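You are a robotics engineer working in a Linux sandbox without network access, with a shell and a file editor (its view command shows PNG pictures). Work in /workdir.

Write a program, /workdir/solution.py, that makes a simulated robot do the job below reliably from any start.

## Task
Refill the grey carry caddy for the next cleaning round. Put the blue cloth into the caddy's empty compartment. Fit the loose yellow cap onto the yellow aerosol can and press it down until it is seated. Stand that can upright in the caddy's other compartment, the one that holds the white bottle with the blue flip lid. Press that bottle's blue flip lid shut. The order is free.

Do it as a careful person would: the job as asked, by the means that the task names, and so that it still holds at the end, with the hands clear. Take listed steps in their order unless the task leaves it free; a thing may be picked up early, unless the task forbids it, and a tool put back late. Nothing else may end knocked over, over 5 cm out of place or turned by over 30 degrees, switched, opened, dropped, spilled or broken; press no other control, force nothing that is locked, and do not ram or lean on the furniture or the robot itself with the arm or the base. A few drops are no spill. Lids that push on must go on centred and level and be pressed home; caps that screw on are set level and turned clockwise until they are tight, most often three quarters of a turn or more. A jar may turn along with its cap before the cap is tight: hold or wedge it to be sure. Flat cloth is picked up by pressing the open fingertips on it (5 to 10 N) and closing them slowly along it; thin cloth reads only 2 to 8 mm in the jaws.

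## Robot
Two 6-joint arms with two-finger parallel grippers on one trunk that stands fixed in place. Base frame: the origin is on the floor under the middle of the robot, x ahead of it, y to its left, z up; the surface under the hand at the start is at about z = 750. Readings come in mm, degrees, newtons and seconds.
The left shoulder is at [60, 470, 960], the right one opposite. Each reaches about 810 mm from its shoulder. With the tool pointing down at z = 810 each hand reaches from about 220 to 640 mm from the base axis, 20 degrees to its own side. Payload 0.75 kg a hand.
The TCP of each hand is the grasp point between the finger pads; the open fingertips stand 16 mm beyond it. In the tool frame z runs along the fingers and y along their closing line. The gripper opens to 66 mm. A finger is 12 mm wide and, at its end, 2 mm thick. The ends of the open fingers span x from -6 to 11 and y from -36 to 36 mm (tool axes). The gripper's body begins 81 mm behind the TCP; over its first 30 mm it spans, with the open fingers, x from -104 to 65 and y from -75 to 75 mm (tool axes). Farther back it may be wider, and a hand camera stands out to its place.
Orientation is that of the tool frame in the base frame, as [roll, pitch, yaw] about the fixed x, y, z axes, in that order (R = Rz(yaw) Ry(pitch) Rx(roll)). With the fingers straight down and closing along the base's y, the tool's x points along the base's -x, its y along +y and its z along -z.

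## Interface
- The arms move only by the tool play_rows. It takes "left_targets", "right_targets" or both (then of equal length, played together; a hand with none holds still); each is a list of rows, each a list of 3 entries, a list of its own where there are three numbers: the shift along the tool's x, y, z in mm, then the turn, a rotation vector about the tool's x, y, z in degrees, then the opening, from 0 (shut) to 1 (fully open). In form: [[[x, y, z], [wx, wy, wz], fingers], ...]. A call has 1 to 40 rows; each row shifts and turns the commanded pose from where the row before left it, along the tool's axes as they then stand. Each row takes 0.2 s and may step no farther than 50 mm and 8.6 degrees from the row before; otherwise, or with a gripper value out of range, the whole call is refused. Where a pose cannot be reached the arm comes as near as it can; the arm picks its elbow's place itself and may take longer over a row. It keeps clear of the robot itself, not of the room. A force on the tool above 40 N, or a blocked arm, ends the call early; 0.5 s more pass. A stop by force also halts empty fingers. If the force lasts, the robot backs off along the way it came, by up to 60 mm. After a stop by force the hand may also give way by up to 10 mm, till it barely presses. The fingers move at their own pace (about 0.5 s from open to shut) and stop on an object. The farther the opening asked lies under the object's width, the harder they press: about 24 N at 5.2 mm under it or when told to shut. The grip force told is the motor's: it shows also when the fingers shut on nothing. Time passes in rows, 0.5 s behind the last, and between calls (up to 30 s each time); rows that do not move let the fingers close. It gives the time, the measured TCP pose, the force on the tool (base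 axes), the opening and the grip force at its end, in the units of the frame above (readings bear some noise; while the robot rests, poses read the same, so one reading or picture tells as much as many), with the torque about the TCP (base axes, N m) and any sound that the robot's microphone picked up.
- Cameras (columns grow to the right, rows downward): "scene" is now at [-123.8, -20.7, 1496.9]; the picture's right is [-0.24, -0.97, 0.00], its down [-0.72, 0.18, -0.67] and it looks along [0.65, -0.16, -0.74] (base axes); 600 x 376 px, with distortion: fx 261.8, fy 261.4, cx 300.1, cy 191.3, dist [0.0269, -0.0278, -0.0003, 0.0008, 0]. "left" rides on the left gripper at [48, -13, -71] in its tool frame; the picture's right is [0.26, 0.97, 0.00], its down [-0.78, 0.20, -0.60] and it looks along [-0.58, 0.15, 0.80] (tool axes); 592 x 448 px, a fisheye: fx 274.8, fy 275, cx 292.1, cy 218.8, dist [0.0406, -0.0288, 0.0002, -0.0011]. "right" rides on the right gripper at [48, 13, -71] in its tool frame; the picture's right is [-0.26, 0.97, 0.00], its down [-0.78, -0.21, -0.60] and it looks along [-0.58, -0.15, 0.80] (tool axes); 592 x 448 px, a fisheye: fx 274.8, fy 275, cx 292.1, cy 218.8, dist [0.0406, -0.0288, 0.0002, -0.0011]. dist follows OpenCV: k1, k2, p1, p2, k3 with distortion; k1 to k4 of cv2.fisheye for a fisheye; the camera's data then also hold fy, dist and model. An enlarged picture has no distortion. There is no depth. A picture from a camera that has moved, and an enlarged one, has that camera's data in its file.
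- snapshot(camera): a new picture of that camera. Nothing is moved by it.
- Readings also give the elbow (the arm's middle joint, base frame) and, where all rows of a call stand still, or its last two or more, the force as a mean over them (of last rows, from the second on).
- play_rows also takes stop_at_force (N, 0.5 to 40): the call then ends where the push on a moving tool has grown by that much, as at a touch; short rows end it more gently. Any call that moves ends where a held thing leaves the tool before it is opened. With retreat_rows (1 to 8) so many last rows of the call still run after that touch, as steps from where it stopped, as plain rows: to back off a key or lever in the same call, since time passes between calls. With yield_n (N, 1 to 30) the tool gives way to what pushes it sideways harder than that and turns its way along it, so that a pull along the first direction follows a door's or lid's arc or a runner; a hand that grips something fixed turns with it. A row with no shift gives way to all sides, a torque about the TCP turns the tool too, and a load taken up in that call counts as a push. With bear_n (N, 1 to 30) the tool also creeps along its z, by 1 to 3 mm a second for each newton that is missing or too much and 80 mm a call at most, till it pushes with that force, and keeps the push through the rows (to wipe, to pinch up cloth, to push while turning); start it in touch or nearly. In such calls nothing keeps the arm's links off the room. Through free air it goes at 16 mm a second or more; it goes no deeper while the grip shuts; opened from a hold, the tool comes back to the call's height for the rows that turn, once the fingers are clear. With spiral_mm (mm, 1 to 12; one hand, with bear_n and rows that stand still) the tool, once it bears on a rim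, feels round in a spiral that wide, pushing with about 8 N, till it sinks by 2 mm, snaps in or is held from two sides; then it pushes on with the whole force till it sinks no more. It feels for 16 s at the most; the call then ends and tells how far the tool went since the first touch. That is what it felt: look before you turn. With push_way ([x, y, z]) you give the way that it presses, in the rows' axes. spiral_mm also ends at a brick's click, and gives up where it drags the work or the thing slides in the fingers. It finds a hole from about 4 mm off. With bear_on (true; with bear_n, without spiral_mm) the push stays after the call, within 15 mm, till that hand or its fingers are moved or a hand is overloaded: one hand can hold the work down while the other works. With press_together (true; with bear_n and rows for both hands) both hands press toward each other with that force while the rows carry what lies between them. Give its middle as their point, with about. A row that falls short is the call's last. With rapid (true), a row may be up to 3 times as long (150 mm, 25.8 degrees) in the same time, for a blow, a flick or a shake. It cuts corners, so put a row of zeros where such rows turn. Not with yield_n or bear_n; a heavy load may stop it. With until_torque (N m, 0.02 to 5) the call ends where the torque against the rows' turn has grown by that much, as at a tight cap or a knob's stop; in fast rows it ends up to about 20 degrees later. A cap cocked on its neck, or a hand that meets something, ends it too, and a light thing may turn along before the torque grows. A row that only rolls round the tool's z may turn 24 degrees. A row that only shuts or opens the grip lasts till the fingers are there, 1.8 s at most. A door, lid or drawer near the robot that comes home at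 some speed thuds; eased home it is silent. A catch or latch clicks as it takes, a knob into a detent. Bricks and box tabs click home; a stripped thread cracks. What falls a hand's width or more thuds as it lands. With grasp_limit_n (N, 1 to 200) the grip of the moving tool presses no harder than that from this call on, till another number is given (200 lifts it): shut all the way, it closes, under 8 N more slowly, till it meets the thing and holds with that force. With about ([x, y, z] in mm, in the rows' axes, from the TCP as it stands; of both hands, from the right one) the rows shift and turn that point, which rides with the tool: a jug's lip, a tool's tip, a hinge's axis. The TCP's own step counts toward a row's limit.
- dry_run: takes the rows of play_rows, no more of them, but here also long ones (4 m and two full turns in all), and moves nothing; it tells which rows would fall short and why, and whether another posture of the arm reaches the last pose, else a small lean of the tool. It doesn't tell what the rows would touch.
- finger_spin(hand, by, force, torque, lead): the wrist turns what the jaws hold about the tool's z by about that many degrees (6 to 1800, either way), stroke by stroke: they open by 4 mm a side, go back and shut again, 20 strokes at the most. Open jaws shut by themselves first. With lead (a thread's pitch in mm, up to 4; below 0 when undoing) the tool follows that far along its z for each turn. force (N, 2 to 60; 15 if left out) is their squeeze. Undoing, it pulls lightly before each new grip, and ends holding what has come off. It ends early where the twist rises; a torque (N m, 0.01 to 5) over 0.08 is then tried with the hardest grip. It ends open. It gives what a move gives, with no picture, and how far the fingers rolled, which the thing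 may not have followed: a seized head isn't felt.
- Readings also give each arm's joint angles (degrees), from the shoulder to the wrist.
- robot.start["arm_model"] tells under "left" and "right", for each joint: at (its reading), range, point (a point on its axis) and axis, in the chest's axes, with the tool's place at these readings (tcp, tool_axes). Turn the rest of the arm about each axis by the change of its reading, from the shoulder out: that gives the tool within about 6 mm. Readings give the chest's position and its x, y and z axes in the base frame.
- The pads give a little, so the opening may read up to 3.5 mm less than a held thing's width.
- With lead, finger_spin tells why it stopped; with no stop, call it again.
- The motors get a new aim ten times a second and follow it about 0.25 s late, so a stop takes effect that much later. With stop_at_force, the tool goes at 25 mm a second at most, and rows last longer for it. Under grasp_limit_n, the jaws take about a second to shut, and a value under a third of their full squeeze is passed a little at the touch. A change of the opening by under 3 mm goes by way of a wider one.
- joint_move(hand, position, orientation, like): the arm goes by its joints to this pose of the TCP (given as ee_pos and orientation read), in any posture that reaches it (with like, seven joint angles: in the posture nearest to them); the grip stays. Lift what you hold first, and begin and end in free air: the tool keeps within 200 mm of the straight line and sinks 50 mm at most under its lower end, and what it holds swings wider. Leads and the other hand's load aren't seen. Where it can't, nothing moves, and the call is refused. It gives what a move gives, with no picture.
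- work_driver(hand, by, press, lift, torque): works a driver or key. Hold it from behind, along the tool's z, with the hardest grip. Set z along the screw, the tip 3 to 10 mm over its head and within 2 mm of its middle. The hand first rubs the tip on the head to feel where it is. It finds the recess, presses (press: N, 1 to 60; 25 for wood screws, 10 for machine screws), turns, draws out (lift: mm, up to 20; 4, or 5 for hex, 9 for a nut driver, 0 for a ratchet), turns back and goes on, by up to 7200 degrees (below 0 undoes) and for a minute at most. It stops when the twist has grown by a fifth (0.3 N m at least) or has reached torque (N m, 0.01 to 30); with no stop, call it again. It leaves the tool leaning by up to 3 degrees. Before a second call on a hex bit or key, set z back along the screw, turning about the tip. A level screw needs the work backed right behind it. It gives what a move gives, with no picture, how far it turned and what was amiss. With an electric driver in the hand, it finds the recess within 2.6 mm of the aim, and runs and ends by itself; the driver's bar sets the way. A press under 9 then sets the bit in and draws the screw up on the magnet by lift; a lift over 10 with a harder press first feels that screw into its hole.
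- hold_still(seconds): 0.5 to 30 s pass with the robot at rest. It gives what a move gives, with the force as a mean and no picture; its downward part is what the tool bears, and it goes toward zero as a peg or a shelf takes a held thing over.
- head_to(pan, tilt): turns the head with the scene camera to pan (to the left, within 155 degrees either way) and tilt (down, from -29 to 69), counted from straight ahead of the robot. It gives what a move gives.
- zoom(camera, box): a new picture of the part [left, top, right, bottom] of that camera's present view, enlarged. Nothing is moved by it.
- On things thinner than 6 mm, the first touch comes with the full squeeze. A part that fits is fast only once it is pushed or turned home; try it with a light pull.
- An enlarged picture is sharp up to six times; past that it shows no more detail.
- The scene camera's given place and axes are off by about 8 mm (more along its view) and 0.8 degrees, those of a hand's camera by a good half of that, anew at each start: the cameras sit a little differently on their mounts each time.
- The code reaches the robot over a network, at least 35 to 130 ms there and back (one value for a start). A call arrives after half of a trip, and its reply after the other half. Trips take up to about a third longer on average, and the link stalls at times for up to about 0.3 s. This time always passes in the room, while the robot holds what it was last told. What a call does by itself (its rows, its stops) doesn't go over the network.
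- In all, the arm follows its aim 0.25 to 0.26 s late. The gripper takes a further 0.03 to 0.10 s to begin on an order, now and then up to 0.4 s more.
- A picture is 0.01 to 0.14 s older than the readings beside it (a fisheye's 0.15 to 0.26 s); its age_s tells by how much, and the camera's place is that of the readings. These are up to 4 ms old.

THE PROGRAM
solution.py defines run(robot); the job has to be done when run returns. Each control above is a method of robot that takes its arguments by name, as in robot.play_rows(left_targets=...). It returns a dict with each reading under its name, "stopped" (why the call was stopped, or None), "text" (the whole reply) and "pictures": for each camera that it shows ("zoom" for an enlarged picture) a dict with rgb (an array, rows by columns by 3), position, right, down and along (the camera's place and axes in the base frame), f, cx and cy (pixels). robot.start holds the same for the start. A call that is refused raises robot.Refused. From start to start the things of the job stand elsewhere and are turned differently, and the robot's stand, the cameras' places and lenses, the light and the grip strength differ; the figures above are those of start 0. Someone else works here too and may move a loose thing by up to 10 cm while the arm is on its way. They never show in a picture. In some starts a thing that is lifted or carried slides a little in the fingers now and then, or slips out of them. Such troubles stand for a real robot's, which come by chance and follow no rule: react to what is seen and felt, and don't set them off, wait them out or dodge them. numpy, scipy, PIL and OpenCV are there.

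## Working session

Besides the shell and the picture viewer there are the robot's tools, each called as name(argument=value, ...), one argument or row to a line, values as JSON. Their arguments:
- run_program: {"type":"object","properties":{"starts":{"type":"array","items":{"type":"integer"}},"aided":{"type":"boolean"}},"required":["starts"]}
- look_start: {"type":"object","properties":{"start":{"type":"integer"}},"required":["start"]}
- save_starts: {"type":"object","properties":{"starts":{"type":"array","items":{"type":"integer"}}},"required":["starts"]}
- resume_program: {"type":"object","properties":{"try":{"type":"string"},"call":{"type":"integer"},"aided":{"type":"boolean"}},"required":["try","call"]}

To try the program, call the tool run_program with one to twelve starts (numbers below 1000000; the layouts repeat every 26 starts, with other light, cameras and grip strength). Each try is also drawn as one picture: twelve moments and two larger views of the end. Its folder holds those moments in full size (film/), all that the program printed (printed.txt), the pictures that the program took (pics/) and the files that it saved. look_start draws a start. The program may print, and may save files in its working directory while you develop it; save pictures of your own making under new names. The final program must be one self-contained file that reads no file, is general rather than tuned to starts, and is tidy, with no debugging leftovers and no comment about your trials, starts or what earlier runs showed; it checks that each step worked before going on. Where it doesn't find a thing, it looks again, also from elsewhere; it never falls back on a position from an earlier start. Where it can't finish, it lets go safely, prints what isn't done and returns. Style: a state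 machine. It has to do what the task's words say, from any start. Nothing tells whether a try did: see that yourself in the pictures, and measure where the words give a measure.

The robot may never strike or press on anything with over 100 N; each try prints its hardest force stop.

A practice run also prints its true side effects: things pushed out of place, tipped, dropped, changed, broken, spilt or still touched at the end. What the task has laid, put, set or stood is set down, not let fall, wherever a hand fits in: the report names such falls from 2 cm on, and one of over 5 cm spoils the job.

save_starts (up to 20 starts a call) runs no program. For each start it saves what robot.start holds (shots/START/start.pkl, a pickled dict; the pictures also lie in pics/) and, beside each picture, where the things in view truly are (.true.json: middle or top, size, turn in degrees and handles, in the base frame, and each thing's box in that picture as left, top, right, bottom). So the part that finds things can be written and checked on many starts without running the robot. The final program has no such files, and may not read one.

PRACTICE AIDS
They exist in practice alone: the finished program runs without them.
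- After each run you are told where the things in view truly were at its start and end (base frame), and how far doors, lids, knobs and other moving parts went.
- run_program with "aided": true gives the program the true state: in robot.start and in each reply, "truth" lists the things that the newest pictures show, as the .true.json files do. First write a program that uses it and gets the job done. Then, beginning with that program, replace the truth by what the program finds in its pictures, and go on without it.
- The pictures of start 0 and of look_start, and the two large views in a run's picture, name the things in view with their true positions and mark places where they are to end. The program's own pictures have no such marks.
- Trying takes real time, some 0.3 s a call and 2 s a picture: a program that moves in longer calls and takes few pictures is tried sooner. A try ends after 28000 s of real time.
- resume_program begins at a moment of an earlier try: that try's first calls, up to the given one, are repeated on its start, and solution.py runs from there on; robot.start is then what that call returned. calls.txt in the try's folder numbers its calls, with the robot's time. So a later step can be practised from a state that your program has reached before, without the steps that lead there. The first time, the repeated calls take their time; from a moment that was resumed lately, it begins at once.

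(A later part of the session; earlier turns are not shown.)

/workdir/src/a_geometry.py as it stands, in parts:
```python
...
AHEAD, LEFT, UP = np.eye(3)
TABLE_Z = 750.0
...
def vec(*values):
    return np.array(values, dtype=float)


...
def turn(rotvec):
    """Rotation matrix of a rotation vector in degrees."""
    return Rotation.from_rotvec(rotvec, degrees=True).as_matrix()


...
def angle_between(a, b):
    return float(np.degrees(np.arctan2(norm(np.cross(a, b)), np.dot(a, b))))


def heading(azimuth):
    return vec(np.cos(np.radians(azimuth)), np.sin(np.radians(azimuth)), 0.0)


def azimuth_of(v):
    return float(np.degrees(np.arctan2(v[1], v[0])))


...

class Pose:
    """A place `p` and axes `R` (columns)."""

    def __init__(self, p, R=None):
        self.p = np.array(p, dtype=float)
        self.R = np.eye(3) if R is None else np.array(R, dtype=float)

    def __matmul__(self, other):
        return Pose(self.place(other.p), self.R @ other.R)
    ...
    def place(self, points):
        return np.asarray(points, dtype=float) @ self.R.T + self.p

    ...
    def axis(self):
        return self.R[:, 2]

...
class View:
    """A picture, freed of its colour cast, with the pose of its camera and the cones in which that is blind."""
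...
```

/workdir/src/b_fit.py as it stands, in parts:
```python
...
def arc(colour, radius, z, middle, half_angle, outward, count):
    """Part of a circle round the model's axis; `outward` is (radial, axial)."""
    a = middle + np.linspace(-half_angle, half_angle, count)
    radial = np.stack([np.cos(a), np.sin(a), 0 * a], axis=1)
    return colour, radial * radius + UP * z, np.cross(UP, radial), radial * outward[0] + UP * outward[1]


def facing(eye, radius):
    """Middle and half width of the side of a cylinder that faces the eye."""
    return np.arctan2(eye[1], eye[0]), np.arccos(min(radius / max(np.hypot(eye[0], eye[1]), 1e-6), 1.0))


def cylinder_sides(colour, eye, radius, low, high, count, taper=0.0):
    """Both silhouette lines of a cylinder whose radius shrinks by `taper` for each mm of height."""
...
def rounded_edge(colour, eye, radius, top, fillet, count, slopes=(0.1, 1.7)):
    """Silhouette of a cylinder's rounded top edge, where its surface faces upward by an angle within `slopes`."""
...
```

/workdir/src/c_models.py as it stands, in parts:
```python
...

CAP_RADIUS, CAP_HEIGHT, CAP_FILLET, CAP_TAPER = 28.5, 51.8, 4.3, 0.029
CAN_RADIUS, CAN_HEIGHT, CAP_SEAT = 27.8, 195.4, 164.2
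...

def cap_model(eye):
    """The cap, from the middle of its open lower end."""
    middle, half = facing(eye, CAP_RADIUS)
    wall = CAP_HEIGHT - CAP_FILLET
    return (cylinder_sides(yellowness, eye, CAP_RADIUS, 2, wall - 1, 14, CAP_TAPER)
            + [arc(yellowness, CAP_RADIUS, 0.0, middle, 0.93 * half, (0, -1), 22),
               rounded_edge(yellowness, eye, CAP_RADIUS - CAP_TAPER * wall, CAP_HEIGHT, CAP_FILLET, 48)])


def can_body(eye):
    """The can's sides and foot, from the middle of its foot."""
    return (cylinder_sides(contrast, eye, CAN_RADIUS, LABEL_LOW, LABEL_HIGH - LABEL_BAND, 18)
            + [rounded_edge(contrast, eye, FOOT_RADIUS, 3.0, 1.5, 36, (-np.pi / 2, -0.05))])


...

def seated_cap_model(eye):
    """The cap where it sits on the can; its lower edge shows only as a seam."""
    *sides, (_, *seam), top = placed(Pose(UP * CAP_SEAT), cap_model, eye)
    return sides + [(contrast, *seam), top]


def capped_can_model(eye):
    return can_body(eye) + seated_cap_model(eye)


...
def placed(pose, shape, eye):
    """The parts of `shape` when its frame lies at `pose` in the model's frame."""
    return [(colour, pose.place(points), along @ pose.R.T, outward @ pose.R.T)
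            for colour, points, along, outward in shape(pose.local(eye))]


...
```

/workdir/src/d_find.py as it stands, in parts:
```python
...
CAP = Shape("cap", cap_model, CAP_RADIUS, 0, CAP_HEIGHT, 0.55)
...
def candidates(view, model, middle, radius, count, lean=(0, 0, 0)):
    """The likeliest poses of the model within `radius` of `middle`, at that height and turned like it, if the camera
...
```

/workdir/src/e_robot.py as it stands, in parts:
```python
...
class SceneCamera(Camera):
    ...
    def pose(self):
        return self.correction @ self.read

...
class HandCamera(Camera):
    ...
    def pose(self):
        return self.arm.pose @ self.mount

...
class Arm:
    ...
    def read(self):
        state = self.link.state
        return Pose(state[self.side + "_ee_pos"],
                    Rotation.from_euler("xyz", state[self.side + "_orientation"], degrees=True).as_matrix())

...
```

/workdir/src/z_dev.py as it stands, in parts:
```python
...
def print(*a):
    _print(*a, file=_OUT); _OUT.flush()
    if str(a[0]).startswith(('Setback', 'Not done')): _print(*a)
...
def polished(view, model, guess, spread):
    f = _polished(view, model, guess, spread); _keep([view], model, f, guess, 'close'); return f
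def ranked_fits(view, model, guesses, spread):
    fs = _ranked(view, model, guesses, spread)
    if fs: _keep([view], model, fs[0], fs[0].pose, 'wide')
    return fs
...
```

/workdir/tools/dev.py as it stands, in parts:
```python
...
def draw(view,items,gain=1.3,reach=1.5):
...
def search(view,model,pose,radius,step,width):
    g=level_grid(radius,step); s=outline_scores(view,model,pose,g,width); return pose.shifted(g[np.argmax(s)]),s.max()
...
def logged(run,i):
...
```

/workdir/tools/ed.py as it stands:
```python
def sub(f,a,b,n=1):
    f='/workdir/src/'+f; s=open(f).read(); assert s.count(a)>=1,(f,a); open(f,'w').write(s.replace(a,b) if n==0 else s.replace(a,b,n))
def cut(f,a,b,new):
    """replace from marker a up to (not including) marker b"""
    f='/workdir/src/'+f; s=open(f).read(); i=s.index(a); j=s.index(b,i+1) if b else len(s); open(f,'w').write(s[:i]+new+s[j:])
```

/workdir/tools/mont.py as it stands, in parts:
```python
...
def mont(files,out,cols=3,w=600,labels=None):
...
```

```bash
cd /workdir && for r in 026_start62; do echo $r; awk '/== pick_can/{c++} c>=1' runs/$r/log.txt | grep -v plan_can | awk '/== stand_can/{exit} {print}' | grep -v "TRUE lid" | cut -c1-150 ; done; for d in runs/026_* runs/022_* runs/021_*; do echo -n "$(basename $d) "; awk '/== pick_cap/{f=1} /== survey/{f=0} f' $d/log.txt | awk '/g 5[0-9]/{g=1} g && /close cap /{ sub(/.*sup/,""); sub(/vis [0-9.]+ moved/,""); printf "%s |", $0}'; echo; done | cut -c1-200
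```

```text
026_start62
== pick_can 151s
   chose [-90  70] merit 104.4
   #116 161s l21 [338.5, 234.0, 1011.0] [-178   69   91] F [3 1 6] g 66.0  
      fit51 wide capped_can [396.3 100.7 771.2] tilt [-4.4 -5.5 -0.3] sup 0.68 vis 1.00 moved [0. 0. 0.]
      fit52 close capped_can [396.2 104.  777.3] tilt [-5.1 -6.1 -0.3] sup 0.80 vis 0.76 moved [-0.1  3.3  6.1]
   #119 165s l6 [372.7, 238.0, 954.7] [157  74  68] F [-8  0  4] g 66.0  
      fit53 wide capped_can [375.5 133.  753.3] tilt [ 2.   0.3 -0.3] sup 0.90 vis 0.76 moved [0. 0. 0.]
      fit54 close capped_can [373.9 134.9 752.4] tilt [ 2.4  0.6 -0.3] sup 0.84 vis 0.75 moved [-1.5  1.9 -0.8]
   #122 168s l5 [376.3, 190.7, 930.2] [162  72  74] F [-9  4  3] g 66.0  
   #123 169s l2 [377.1, 192.8, 931.3] [163  72  74] F [-3 -1 -8] g 66.0  
      fit55 wide capped_can [369.7 125.6 756.9] tilt [ 0.   0.3 -0.3] sup 0.76 vis 0.76 moved [0. 0. 0.]
      fit56 close capped_can [369.  126.3 756.8] tilt [ 0.1  0.3 -0.3] sup 0.68 vis 0.75 moved [-0.6  0.7 -0.1]
         TRUE furniture polish can [339. 112. 848.] tilt 1
   #126 173s l9 [369.7, 130.4, 909.7] [162  72  73] F [-11   7   5] g 66.0  
   #127 174s l2 [370.7, 129.9, 908.8] [162  72  74] F [-10   7   5] g 66.0  
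      fit57 close capped_can [367.1 121.  759. ] tilt [ 0.   0.1 -0.3] sup 0.47 vis 0.74 moved [-2.9 -5.1  2.1]
   #129 175s l2 [369.7, 123.8, 910.0] [165  72  76] F [ -2   3 -10] g 66.0  
         TRUE furniture polish can [343. 111. 849.] tilt 3
   #130 177s l2 [370.2, 123.2, 911.1] [164  72  75] F [ 2 -1 -2] g 55.6  
   #131 178s l1 [370.4, 123.2, 911.2] [164  72  75] F [ 2 -1 -3] g 55.4  
         TRUE furniture polish can [348. 119. 974.] tilt 5
   #132 180s l10 [369.0, 125.2, 1046.9] [164  71  74] F [ -1  -2 -13] g 55.4  
026_start57  0.97  [ 0.4 -0.8  0.5] | 0.90  [-0.1 -0.2 -0.3] | 0.93  [-0.2  0.1  0.1] | 0.90  [ 0.2 -0.4 -0.1] | 0.90  [-0.1 -0.1  0.1] |
026_start58  0.94  [ 0.8 -4.  -3.9] | 0.94  [ 0.5 -0.6 -0.3] | 0.87  [ 0.6 -0.3  0.1] | 0.87  [ 0.3 -0.4  0.3] | 0.86  [ 0.2 -0.5 -0.1] |
026_start59  0.94  [ 0.5 -0.4  0.2] | 0.92  [ 0.9 -0.9 -3.8] | 0.95  [ 0.3 -0.7  0.5] | 0.91  [-0.  -0.7  0.3] | 0.89  [-0.6  0.1 -0.4] |
026_start60  0.94  [ 0.2 -0.9  0.1] | 0.92  [ 0.5 -0.4 -0.3] | 0.92  [ 0.2 -0.4  0.1] | 0.91  [ 0.  -0.4  0.2] | 0.88  [ 0.2 -0.6  0.3] |
026_start61  0.97  [ 2.  -1.4  0. ] | 0.95  [ 0.3 -0.2 -0.1] | 0.95  [ 0.4  0.2 -0.1] | 0.92  [-0.2 -0.1 -0.3] | 0.89  [ 0.3  0.1 -0.2] |
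026_start62  0.95  [ 1.6 -0.4  0.3] | 0.97  [ 0.8 -0.3  0.5] | 0.94  [ 0.8 -0.3  0.6] | 0.94  [ 0.9 -0.4  0.4] | 0.92  [ 0.8 -0.1  0.1] |
026_start63  0.94  [-0.9 -0.2  0.4] | 0.92  [ 0.6  0.1 -0.3] | 0.92  [ 0.6 -0.  -0.4] | 0.90  [ 0.2  0.3 -0.3] | 0.89  [ 0.6 -0.1 -0.6] |
026_start64  0.97  [ 0.4 -0.1  0.4] | 0.97  [ 0.8 -1.2 -0.5] | 0.95  [ 0.3 -0.8  0. ] | 0.97  [ 0.4 -0.7 -0.1] | 0.95  [ 0.2 -0.7 -0. ] |
026_start65  1.00  [-0.6 -1.7  0.3] | 0.97  [ 0.3 -0.4  0.5] | 0.88  [ 0.4 -0.3  0. ] | 0.83  [ 0.4 -0.5  0.5] | 0.78  [ 0.3 -0.6  0. ] |
026_start66  0.83  [-1.   0.2 -0.2] | 0.97  [-0.4 -0.2  0.1] | 0.94  [-0.5  0.3  0. ] | 0.97  [-0.3  0.3 -0.3] | 0.95  [-0.4  0.6 -0.2] |
026_start67  0.95  [-0.8 -1.9 -0.1] | 0.92  [0.6 0.1 0.3] | 0.87  [ 0.3 -0.  -0.2] | 0.80  [ 0.2  0.2 -0.3] | 0.82  [ 0.2 -0.1 -0.1] |
026_start68  0.84  [ 0.6 -0.3  0.3] | 0.89  [ 0.3 -0.1 -0.4] | 0.84  [ 0.3  0.5 -0.1] | 0.86  [ 0.2  0.5 -0.5] | 0.85  [-0.5 -0.2 -0.3] |
022_start43  0.98  [ 1.3 -2.6  0.7] | 0.90  [ 0.2 -0.5 -0.4] | 0.89  [-0.1 -0.3  0.5] | 0.85  [-0.1 -0.3  0.2] |
022_start45  0.98  [-0.7 -0.   0.3] | 0.89  [-0.1 -0.6 -0.3] | 0.81  [-0.8 -0.5 -0.1] | 0.84  [-0.3 -0.3  0.2] |
022_start46  0.95  [-1.9 -0.5 -0.1] | 0.97  [-0.7 -0.3  0.2] | 0.88  [-0.7 -0.  -0.2] | 0.85  [-1.  -0.5  0. ] |
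022_start48  0.97  [ 1.1 -3.2  0.9] | 0.94  [-0.2 -0.2  0. ] | 0.94  [-0.3 -0.4  0. ] | 0.95  [ 0.1 -0.   0.3] |
022_start49  0.97  [ 1.  -0.4  0.9] | 0.89  [ 1.1 -0.2 -0.2] | 0.93  [0.7 0.1 0.1] | 0.93  [0.3 0.5 0. ] |
022_start50  0.96  [2.  2.5 0.1] | 0.89  [-0.3 -0.6 -0.2] | 0.96  [-0.3 -0.5 -0.3] | 0.93  [-0.4 -0.8 -0.2] |
022_start51  0.97  [1.  0.3 0.6] | 0.92  [ 0.4 -0.7  0.4] | 0.94  [ 0.2 -0.2  0.8] | 0.89  [0.3 0.1 0.3] |
022_start52  0.95  [ 1.4 -0.5  0.5] | 0.98  [ 0.8 -0.3  0.1] | 0.94  [0.7 0.6 0.3] | 0.94  [ 0.8 -0.1  0.1] |
022_start53  0.97  [-0.3 -1.1  0.3] | 0.88  [ 0.3 -0.1  0.2] | 0.92  [-0.  -0.5  0.3] | 0.92  [-0.1 -0.7 -0.1] |
022_start54  0.92  [0.3 0.6 0.3] | 0.85  [ 0.7 -0.4  0.1] | 0.92  [ 0.5 -0.1  0. ] | 0.91  [ 0.7 -0.5  0.1] |
022_start55  0.95  [ 1.1 -0.  -0. ] | 0.94  [-0.4 -0.5 -0. ] | 0.89  [-0.7 -0.3  0.1] | 0.90  [-0.7 -0.4  0.1] |
022_start56  0.92  [ 1.4 -0.8  1.1] | 0.98  [ 0.5 -0.7 -0.1] | 0.89  [1.  0.2 0. ] | 0.64  [-0.1  0.2  4.4] | 0.63  [ -0.    4.3 -20.6] | 0.64  [ -0.2   5.4 -12.4] | 0.71  [-0.1  0.3  0.5] | 0.81  [0.
021_start40  0.89  [ 1.3 -0.8  0.2] | 0.94  [ 0.6  0.2 -0.4] | 0.94  [0.5 0.2 0.1] | 0.94  [ 0.6  0.6 -0.1] |
021_start41  0.95  [ 0.1 -0.4  0.8] | 0.91  [ 0.  -0.3  0.2] | 0.97  [-0.7 -0.3 -0. ] | 0.97  [-0.7 -0.1 -0.2] |
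021_start42  0.98  [ 0.4 -0.1  0.5] | 0.94  [ 0.6 -0.3 -0.3] | 0.89  [-0.   0.2  0.4] | 0.94  [0.  0.  0.3] |
021_start43  0.95  [ 2.3 -0.2  0.6] | 0.89  [ 0.1 -0.2 -0.2] | 0.88  [-0.1 -0.5  0. ] | 0.83  [ 0.  -0.1 -0.1] |
021_start44  1.00  [-2.1 -0.8 -0.2] | 0.95  [-0.4 -0.1  0.1] | 0.97  [-0.7 -0.1  0.2] | 0.97  [-0.5 -0.1 -0.2] |
021_start45  0.94  [ 0.4 -3.5  0.4] | 0.89  [-0.2 -0.6 -0.3] | 0.86  [-0.6 -0.5  0.1] | 0.84  [-0.3 -0.5  0.2] |
021_start46  0.97  [0.4 1.  1.2] | 0.95  [-0.8 -0.7  0.4] | 0.83  [-0.7 -0.2  0.2] | 0.84  [-1.  -0.2  0.2] |
021_start47  0.95  [ 1.8 -4.8 -1.9] | 0.95  [0.3 0.2 0.2] | 0.95  [-0.2  0.3 -0. ] | 0.94  [ 0.   0.4 -0.2] |
```

```bash
cd /workdir && cp -r src bak/src_026 && python3 - <<'E'
import sys; sys.path.insert(0,'tools')
from ed import sub,cut
cut('c_models.py','def cap_model(eye):','def can_body(eye):','''def cap_shell(eye):
    """The cap's sides and closed end, from the middle of its open end."""
    wall = CAP_HEIGHT - CAP_FILLET
    return (cylinder_sides(yellowness, eye, CAP_RADIUS, 2, wall - 1, 14, CAP_TAPER)
            + [rounded_edge(yellowness, eye, CAP_RADIUS - CAP_TAPER * wall, CAP_HEIGHT, CAP_FILLET, 48)])


def cap_model(eye):
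    """The loose cap; where its open end faces the eye, the inside shows darker than the rim."""
    middle, half = facing(eye, CAP_RADIUS)
    if eye[2] > 0:
        return cap_shell(eye) + [arc(yellowness, CAP_RADIUS, 0, middle, 0.93 * half, (0, -1), 22)]
    return cap_shell(eye) + [arc(yellowness, CAP_RADIUS, 0, middle + np.pi, 0.93 * (np.pi - half), (1, -1), 26),
                             arc(brightness, CAP_RADIUS - CAP_WALL, 0, middle, max(0.9 * half, 1), (-1, -1), 26)]


''')
cut('c_models.py','def seated_cap_model(eye):','def capped_can_model','''def seated_cap_model(eye):
    """The cap where it sits on the can; its lower edge shows only as a seam."""
    middle, half = facing(eye, CAP_RADIUS)
    seam = arc(contrast, CAP_RADIUS, CAP_SEAT, middle, 0.93 * half, (0, -1), 22)
    return placed(Pose(UP * CAP_SEAT), cap_shell, eye) + [seam]


''')
sub('c_models.py','CAP_RADIUS, CAP_HEIGHT, CAP_FILLET, CAP_TAPER = 28.5, 51.8, 4.3, 0.029','CAP_RADIUS, CAP_HEIGHT, CAP_FILLET, CAP_TAPER, CAP_WALL = 28.5, 51.8, 4.3, 0.029, 1.4')
sub('a_geometry.py','''class Pose:''','''def rest_axes(axis):
    """The axes of a round thing that rests on its foot, side or head, whichever is nearest to this axis."""
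    return turn(UP * azimuth_of(axis)) @ turn(LEFT * 90 * round(angle_between(axis, UP) / 90))


class Pose:''')
E
cat > tools/t17.py <<'E'
exec(open('/workdir/tools/dev.py').read())
from PIL import Image
def load(f):
    p=json.load(open(f+'.json')); p['rgb']=np.array(Image.open(f+'.png').convert('RGB')); return p
def resting(shape,place,axis):
    axes=rest_axes(axis); axis=axes[:,2]
    h=shape.high/2 if abs(axis[2])>.5 else shape.radius
    return Pose(vec(*place[:2],TABLE_Z+h)-axis*shape.high/2,axes)
def best(view,shape,c,radius,axes,spread):
    g=[p for a in axes for p in candidates(view,shape.model,resting(shape,c,a),radius,2)]
    fs=ranked_fits(view,shape.model,g,spread)[:2]
    return max((polished(view,shape.model,f.pose,spread) for f in fs),key=lambda f:f.support)
if __name__=='__main__':
  ims=[];lab=[]
  for run,c,ns in (('024_start0',vec(297,295,0),(48,50,52,55,58)),('025_start13',vec(398,234,0),(82,84,86,89,92))):
    for k,n in enumerate(ns):
        p=load(f'/workdir/runs/{run}/pics/{n:03d}_zoom'); v=View(p)
        sp=(25,25,4,.7,.7,10) if k==0 else (25,25,12,3.5,3.5,10)
        t=time.time()
        fs=[best(v,CAP,c,40,ax,sp) for ax in ([UP],[-UP],[heading(a) for a in range(0,360,20)])]
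        print(run,n,[('%.2f'%f.support,f.pose.axis.round(2)) for f in fs],'%.1fs'%(time.time()-t))
        f=max(fs,key=lambda f:f.support); ims.append(draw(v,[(cap_model,f.pose)])); lab.append('%.2f'%f.support)
  mont(ims,'/workdir/view/a.png',5,330,lab)
E
python3 tools/t17.py
```

```text
024_start0 48 [('0.19', array([-0., -0.,  1.])), ('0.13', array([ 0., -0., -1.])), ('0.75', array([-1.  ,  0.02, -0.01]))] 1.4s
024_start0 50 [('0.42', array([0.01, 0.15, 0.99])), ('0.42', array([ 0.31, -0.12, -0.94])), ('0.83', array([-1.  ,  0.09, -0.04]))] 1.2s
024_start0 52 [('0.40', array([0.14, 0.03, 0.99])), ('0.40', array([ 0.22, -0.01, -0.98])), ('0.81', array([-0.99,  0.11, -0.03]))] 1.5s
024_start0 55 [('0.53', array([-0.03,  0.39,  0.92])), ('0.32', array([-0.08, -0.31, -0.95])), ('0.83', array([-0.98,  0.19,  0.06]))] 1.2s
024_start0 58 [('0.59', array([-0.09, -0.45,  0.89])), ('0.31', array([ 0.07,  0.23, -0.97])), ('0.83', array([-0.98,  0.18,  0.01]))] 1.4s
025_start13 82 [('0.64', array([-0., -0.,  1.])), ('0.72', array([-0.02, -0.  , -1.  ])), ('0.56', array([-0.91, -0.42,  0.  ]))] 1.1s
025_start13 84 [('0.74', array([-0.05, -0.03,  1.  ])), ('0.86', array([-0.01,  0.04, -1.  ])), ('0.44', array([-0.86,  0.46,  0.22]))] 1.0s
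025_start13 86 [('0.88', array([-0.02,  0.01,  1.  ])), ('0.95', array([-0.01,  0.04, -1.  ])), ('0.41', array([0.23, 0.94, 0.25]))] 1.2s
025_start13 89 [('0.65', array([-0.09, -0.05,  0.99])), ('0.87', array([ 0.03,  0.04, -1.  ])), ('0.49', array([-0.7 ,  0.71, -0.07]))] 1.1s
025_start13 92 [('0.65', array([-0.09,  0.01,  1.  ])), ('0.85', array([ 0.03,  0.01, -1.  ])), ('0.51', array([ 0.51,  0.85, -0.13]))] 1.2s
```

View /workdir/view/a.png

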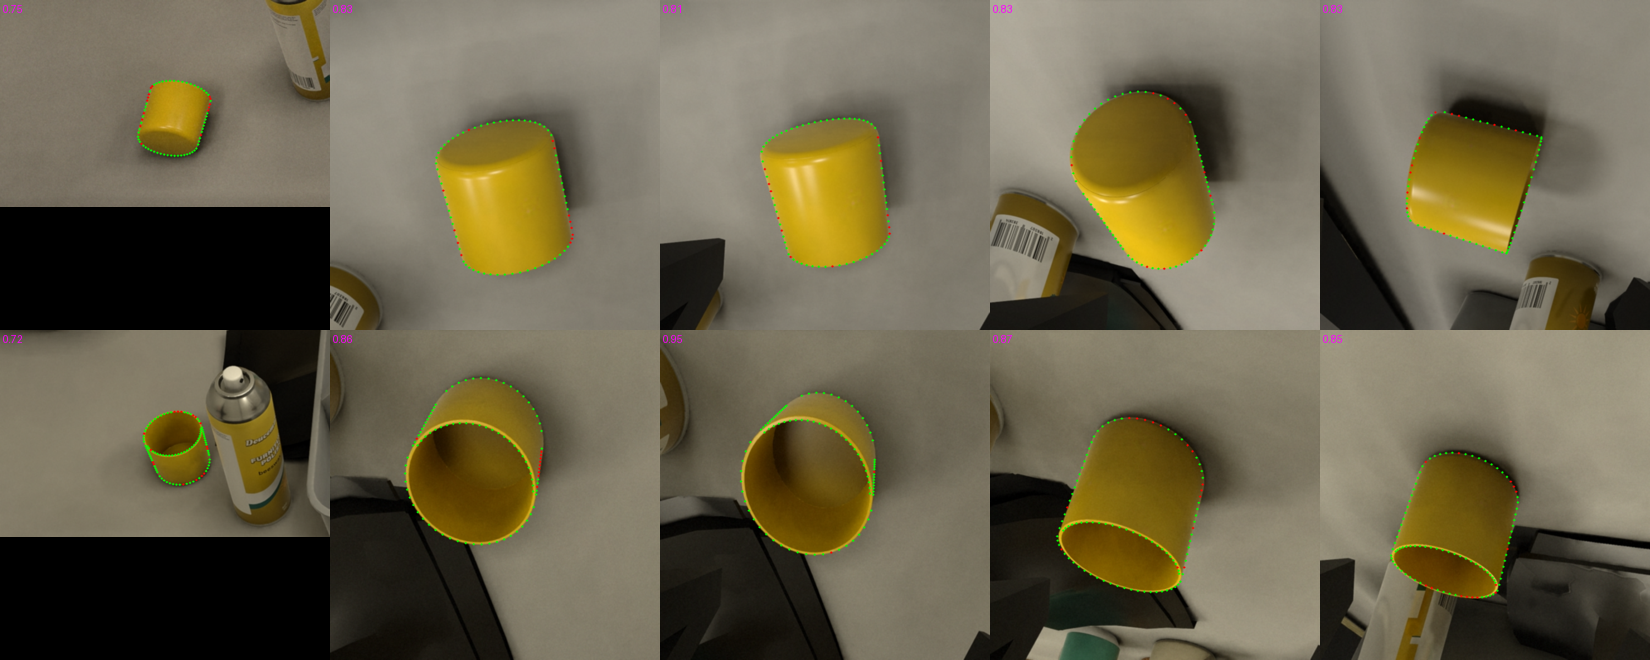

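```bash
cd /workdir && cat > tools/t18.py <<'E'
exec(open('/workdir/tools/t17.py').read().split("if __name__")[0])
import re,os
from multiprocessing import Pool
def job(d):
    run=os.path.basename(d); L=open(d+'/log.txt').read().split('\n'); st=''; out=[]; done=set()
    for l in L:
        if l.startswith('=='): st=l.split()[1]
        m=re.search(r'fit(\d+) close cap \[',l)
        if m and st in('check_can','pick_cap') and st not in done:
            done.add(st); vs,s,f=logged(run,int(m[1])); v=vs[0]
            globals()['TABLE_Z']=f.p[2]
            sp=(25,25,4,.7,.7,10) if st=='check_can' else (25,25,12,3.5,3.5,10)
            up=polished(v,cap_model,f,sp)
            fs=[best(v,CAP,f.p,20,ax,sp) for ax in ([-UP],[heading(a) for a in range(0,360,20)])]
            out.append('%s up %.2f (vis %.2f) inv %.2f lie %.2f'%(st[:5],up.support,up.visible,fs[0].support,fs[1].support))
    return run+' '+' | '.join(out)
if __name__=='__main__':
    for r in Pool(4).map(job,sorted(glob.glob('/workdir/runs/02[126]_*'))): print(r)
E
nproc; python3 tools/t18.py
```

```text
2
021_start40 check up 0.88 (vis 0.44) inv 0.50 lie 0.71 | pick_ up 0.81 (vis 1.00) inv 0.88 lie 0.28
021_start41 check up 0.82 (vis 1.00) inv 0.41 lie 0.67 | pick_ up 0.78 (vis 1.00) inv 0.57 lie 0.31
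021_start42 check up 0.91 (vis 0.73) inv 0.40 lie 0.51 | pick_ up 0.73 (vis 1.00) inv 0.89 lie 0.36
021_start43 check up 0.89 (vis 1.00) inv 0.43 lie 0.49 | pick_ up 0.60 (vis 1.00) inv 0.57 lie 0.29
021_start44 check up 0.85 (vis 0.66) inv 0.43 lie 0.60 | pick_ up 0.81 (vis 1.00) inv 0.89 lie 0.29
021_start45 check up 0.81 (vis 1.00) inv 0.42 lie 0.58 | pick_ up 0.71 (vis 1.00) inv 0.61 lie 0.32
021_start46 check up 0.86 (vis 1.00) inv 0.48 lie 0.56 | pick_ up 0.84 (vis 1.00) inv 0.51 lie 0.33
021_start47 check up 0.78 (vis 1.00) inv 0.41 lie 0.53 | pick_ up 0.85 (vis 1.00) inv 0.60 lie 0.36
022_start43 check up 0.84 (vis 1.00) inv 0.42 lie 0.52 | pick_ up 0.73 (vis 1.00) inv 0.51 lie 0.36
022_start45 check up 0.81 (vis 1.00) inv 0.40 lie 0.56 | pick_ up 0.74 (vis 1.00) inv 0.47 lie 0.31
022_start46 check up 0.85 (vis 1.00) inv 0.45 lie 0.58 | pick_ up 0.85 (vis 1.00) inv 0.53 lie 0.32
022_start48 check up 0.88 (vis 1.00) inv 0.46 lie 0.56 | pick_ up 0.90 (vis 1.00) inv 0.57 lie 0.33
022_start49 check up 0.81 (vis 0.78) inv 0.34 lie 0.56 | pick_ up 0.81 (vis 1.00) inv 0.54 lie 0.35
022_start50 check up 0.81 (vis 1.00) inv 0.43 lie 0.55 | pick_ up 0.85 (vis 1.00) inv 0.72 lie 0.47
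022_start51 check up 0.81 (vis 1.00) inv 0.43 lie 0.51 | pick_ up 0.70 (vis 1.00) inv 0.64 lie 0.32
022_start52 check up 0.86 (vis 1.00) inv 0.45 lie 0.59 | pick_ up 0.81 (vis 1.00) inv 0.71 lie 0.37
022_start53 check up 0.92 (vis 1.00) inv 0.48 lie 0.53 | pick_ up 0.70 (vis 1.00) inv 0.79 lie 0.36
022_start54 check up 0.77 (vis 1.00) inv 0.40 lie 0.53 | pick_ up 0.77 (vis 1.00) inv 0.48 lie 0.33
022_start55 check up 0.83 (vis 0.89) inv 0.38 lie 0.57 | pick_ up 0.81 (vis 1.00) inv 0.56 lie 0.47
022_start56 check up 1.00 (vis 0.34) inv 0.43 lie 0.55 | pick_ up 0.75 (vis 1.00) inv 0.90 lie 0.35
026_start57 check up 0.81 (vis 1.00) inv 0.40 lie 0.48 | pick_ up 0.88 (vis 1.00) inv 0.52 lie 0.41
026_start58 check up 0.85 (vis 1.00) inv 0.47 lie 0.58 | pick_ up 0.92 (vis 1.00) inv 0.46 lie 0.35
026_start59 check up 0.86 (vis 1.00) inv 0.46 lie 0.52 | pick_ up 0.96 (vis 1.00) inv 0.55 lie 0.48
026_start60 check up 0.92 (vis 0.52) inv 0.36 lie 0.63 | pick_ up 0.93 (vis 1.00) inv 0.48 lie 0.35
026_start61 check up 0.82 (vis 1.00) inv 0.43 lie 0.52 | pick_ up 0.77 (vis 1.00) inv 0.52 lie 0.49
026_start62 check up 0.89 (vis 1.00) inv 0.45 lie 0.59 | pick_ up 0.82 (vis 1.00) inv 0.45 lie 0.41
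026_start63 check up 0.81 (vis 1.00) inv 0.39 lie 0.58 | pick_ up 0.85 (vis 1.00) inv 0.52 lie 0.43
026_start64 check up 0.84 (vis 0.60) inv 0.45 lie 0.59 | pick_ up 0.92 (vis 1.00) inv 0.63 lie 0.52
026_start65 check up 0.86 (vis 1.00) inv 0.44 lie 0.55 | pick_ up 0.86 (vis 1.00) inv 0.57 lie 0.44
026_start66 check up 1.00 (vis 0.44) inv 0.57 lie 0.69 | pick_ up 0.85 (vis 1.00) inv 0.80 lie 0.41
026_start67 check up 0.81 (vis 1.00) inv 0.44 lie 0.64 | pick_ up 0.89 (vis 1.00) inv 0.54 lie 0.41
026_start68 check up 0.82 (vis 0.70) inv 0.44 lie 0.49 | pick_ up 0.93 (vis 1.00) inv 0.55 lie 0.48
```

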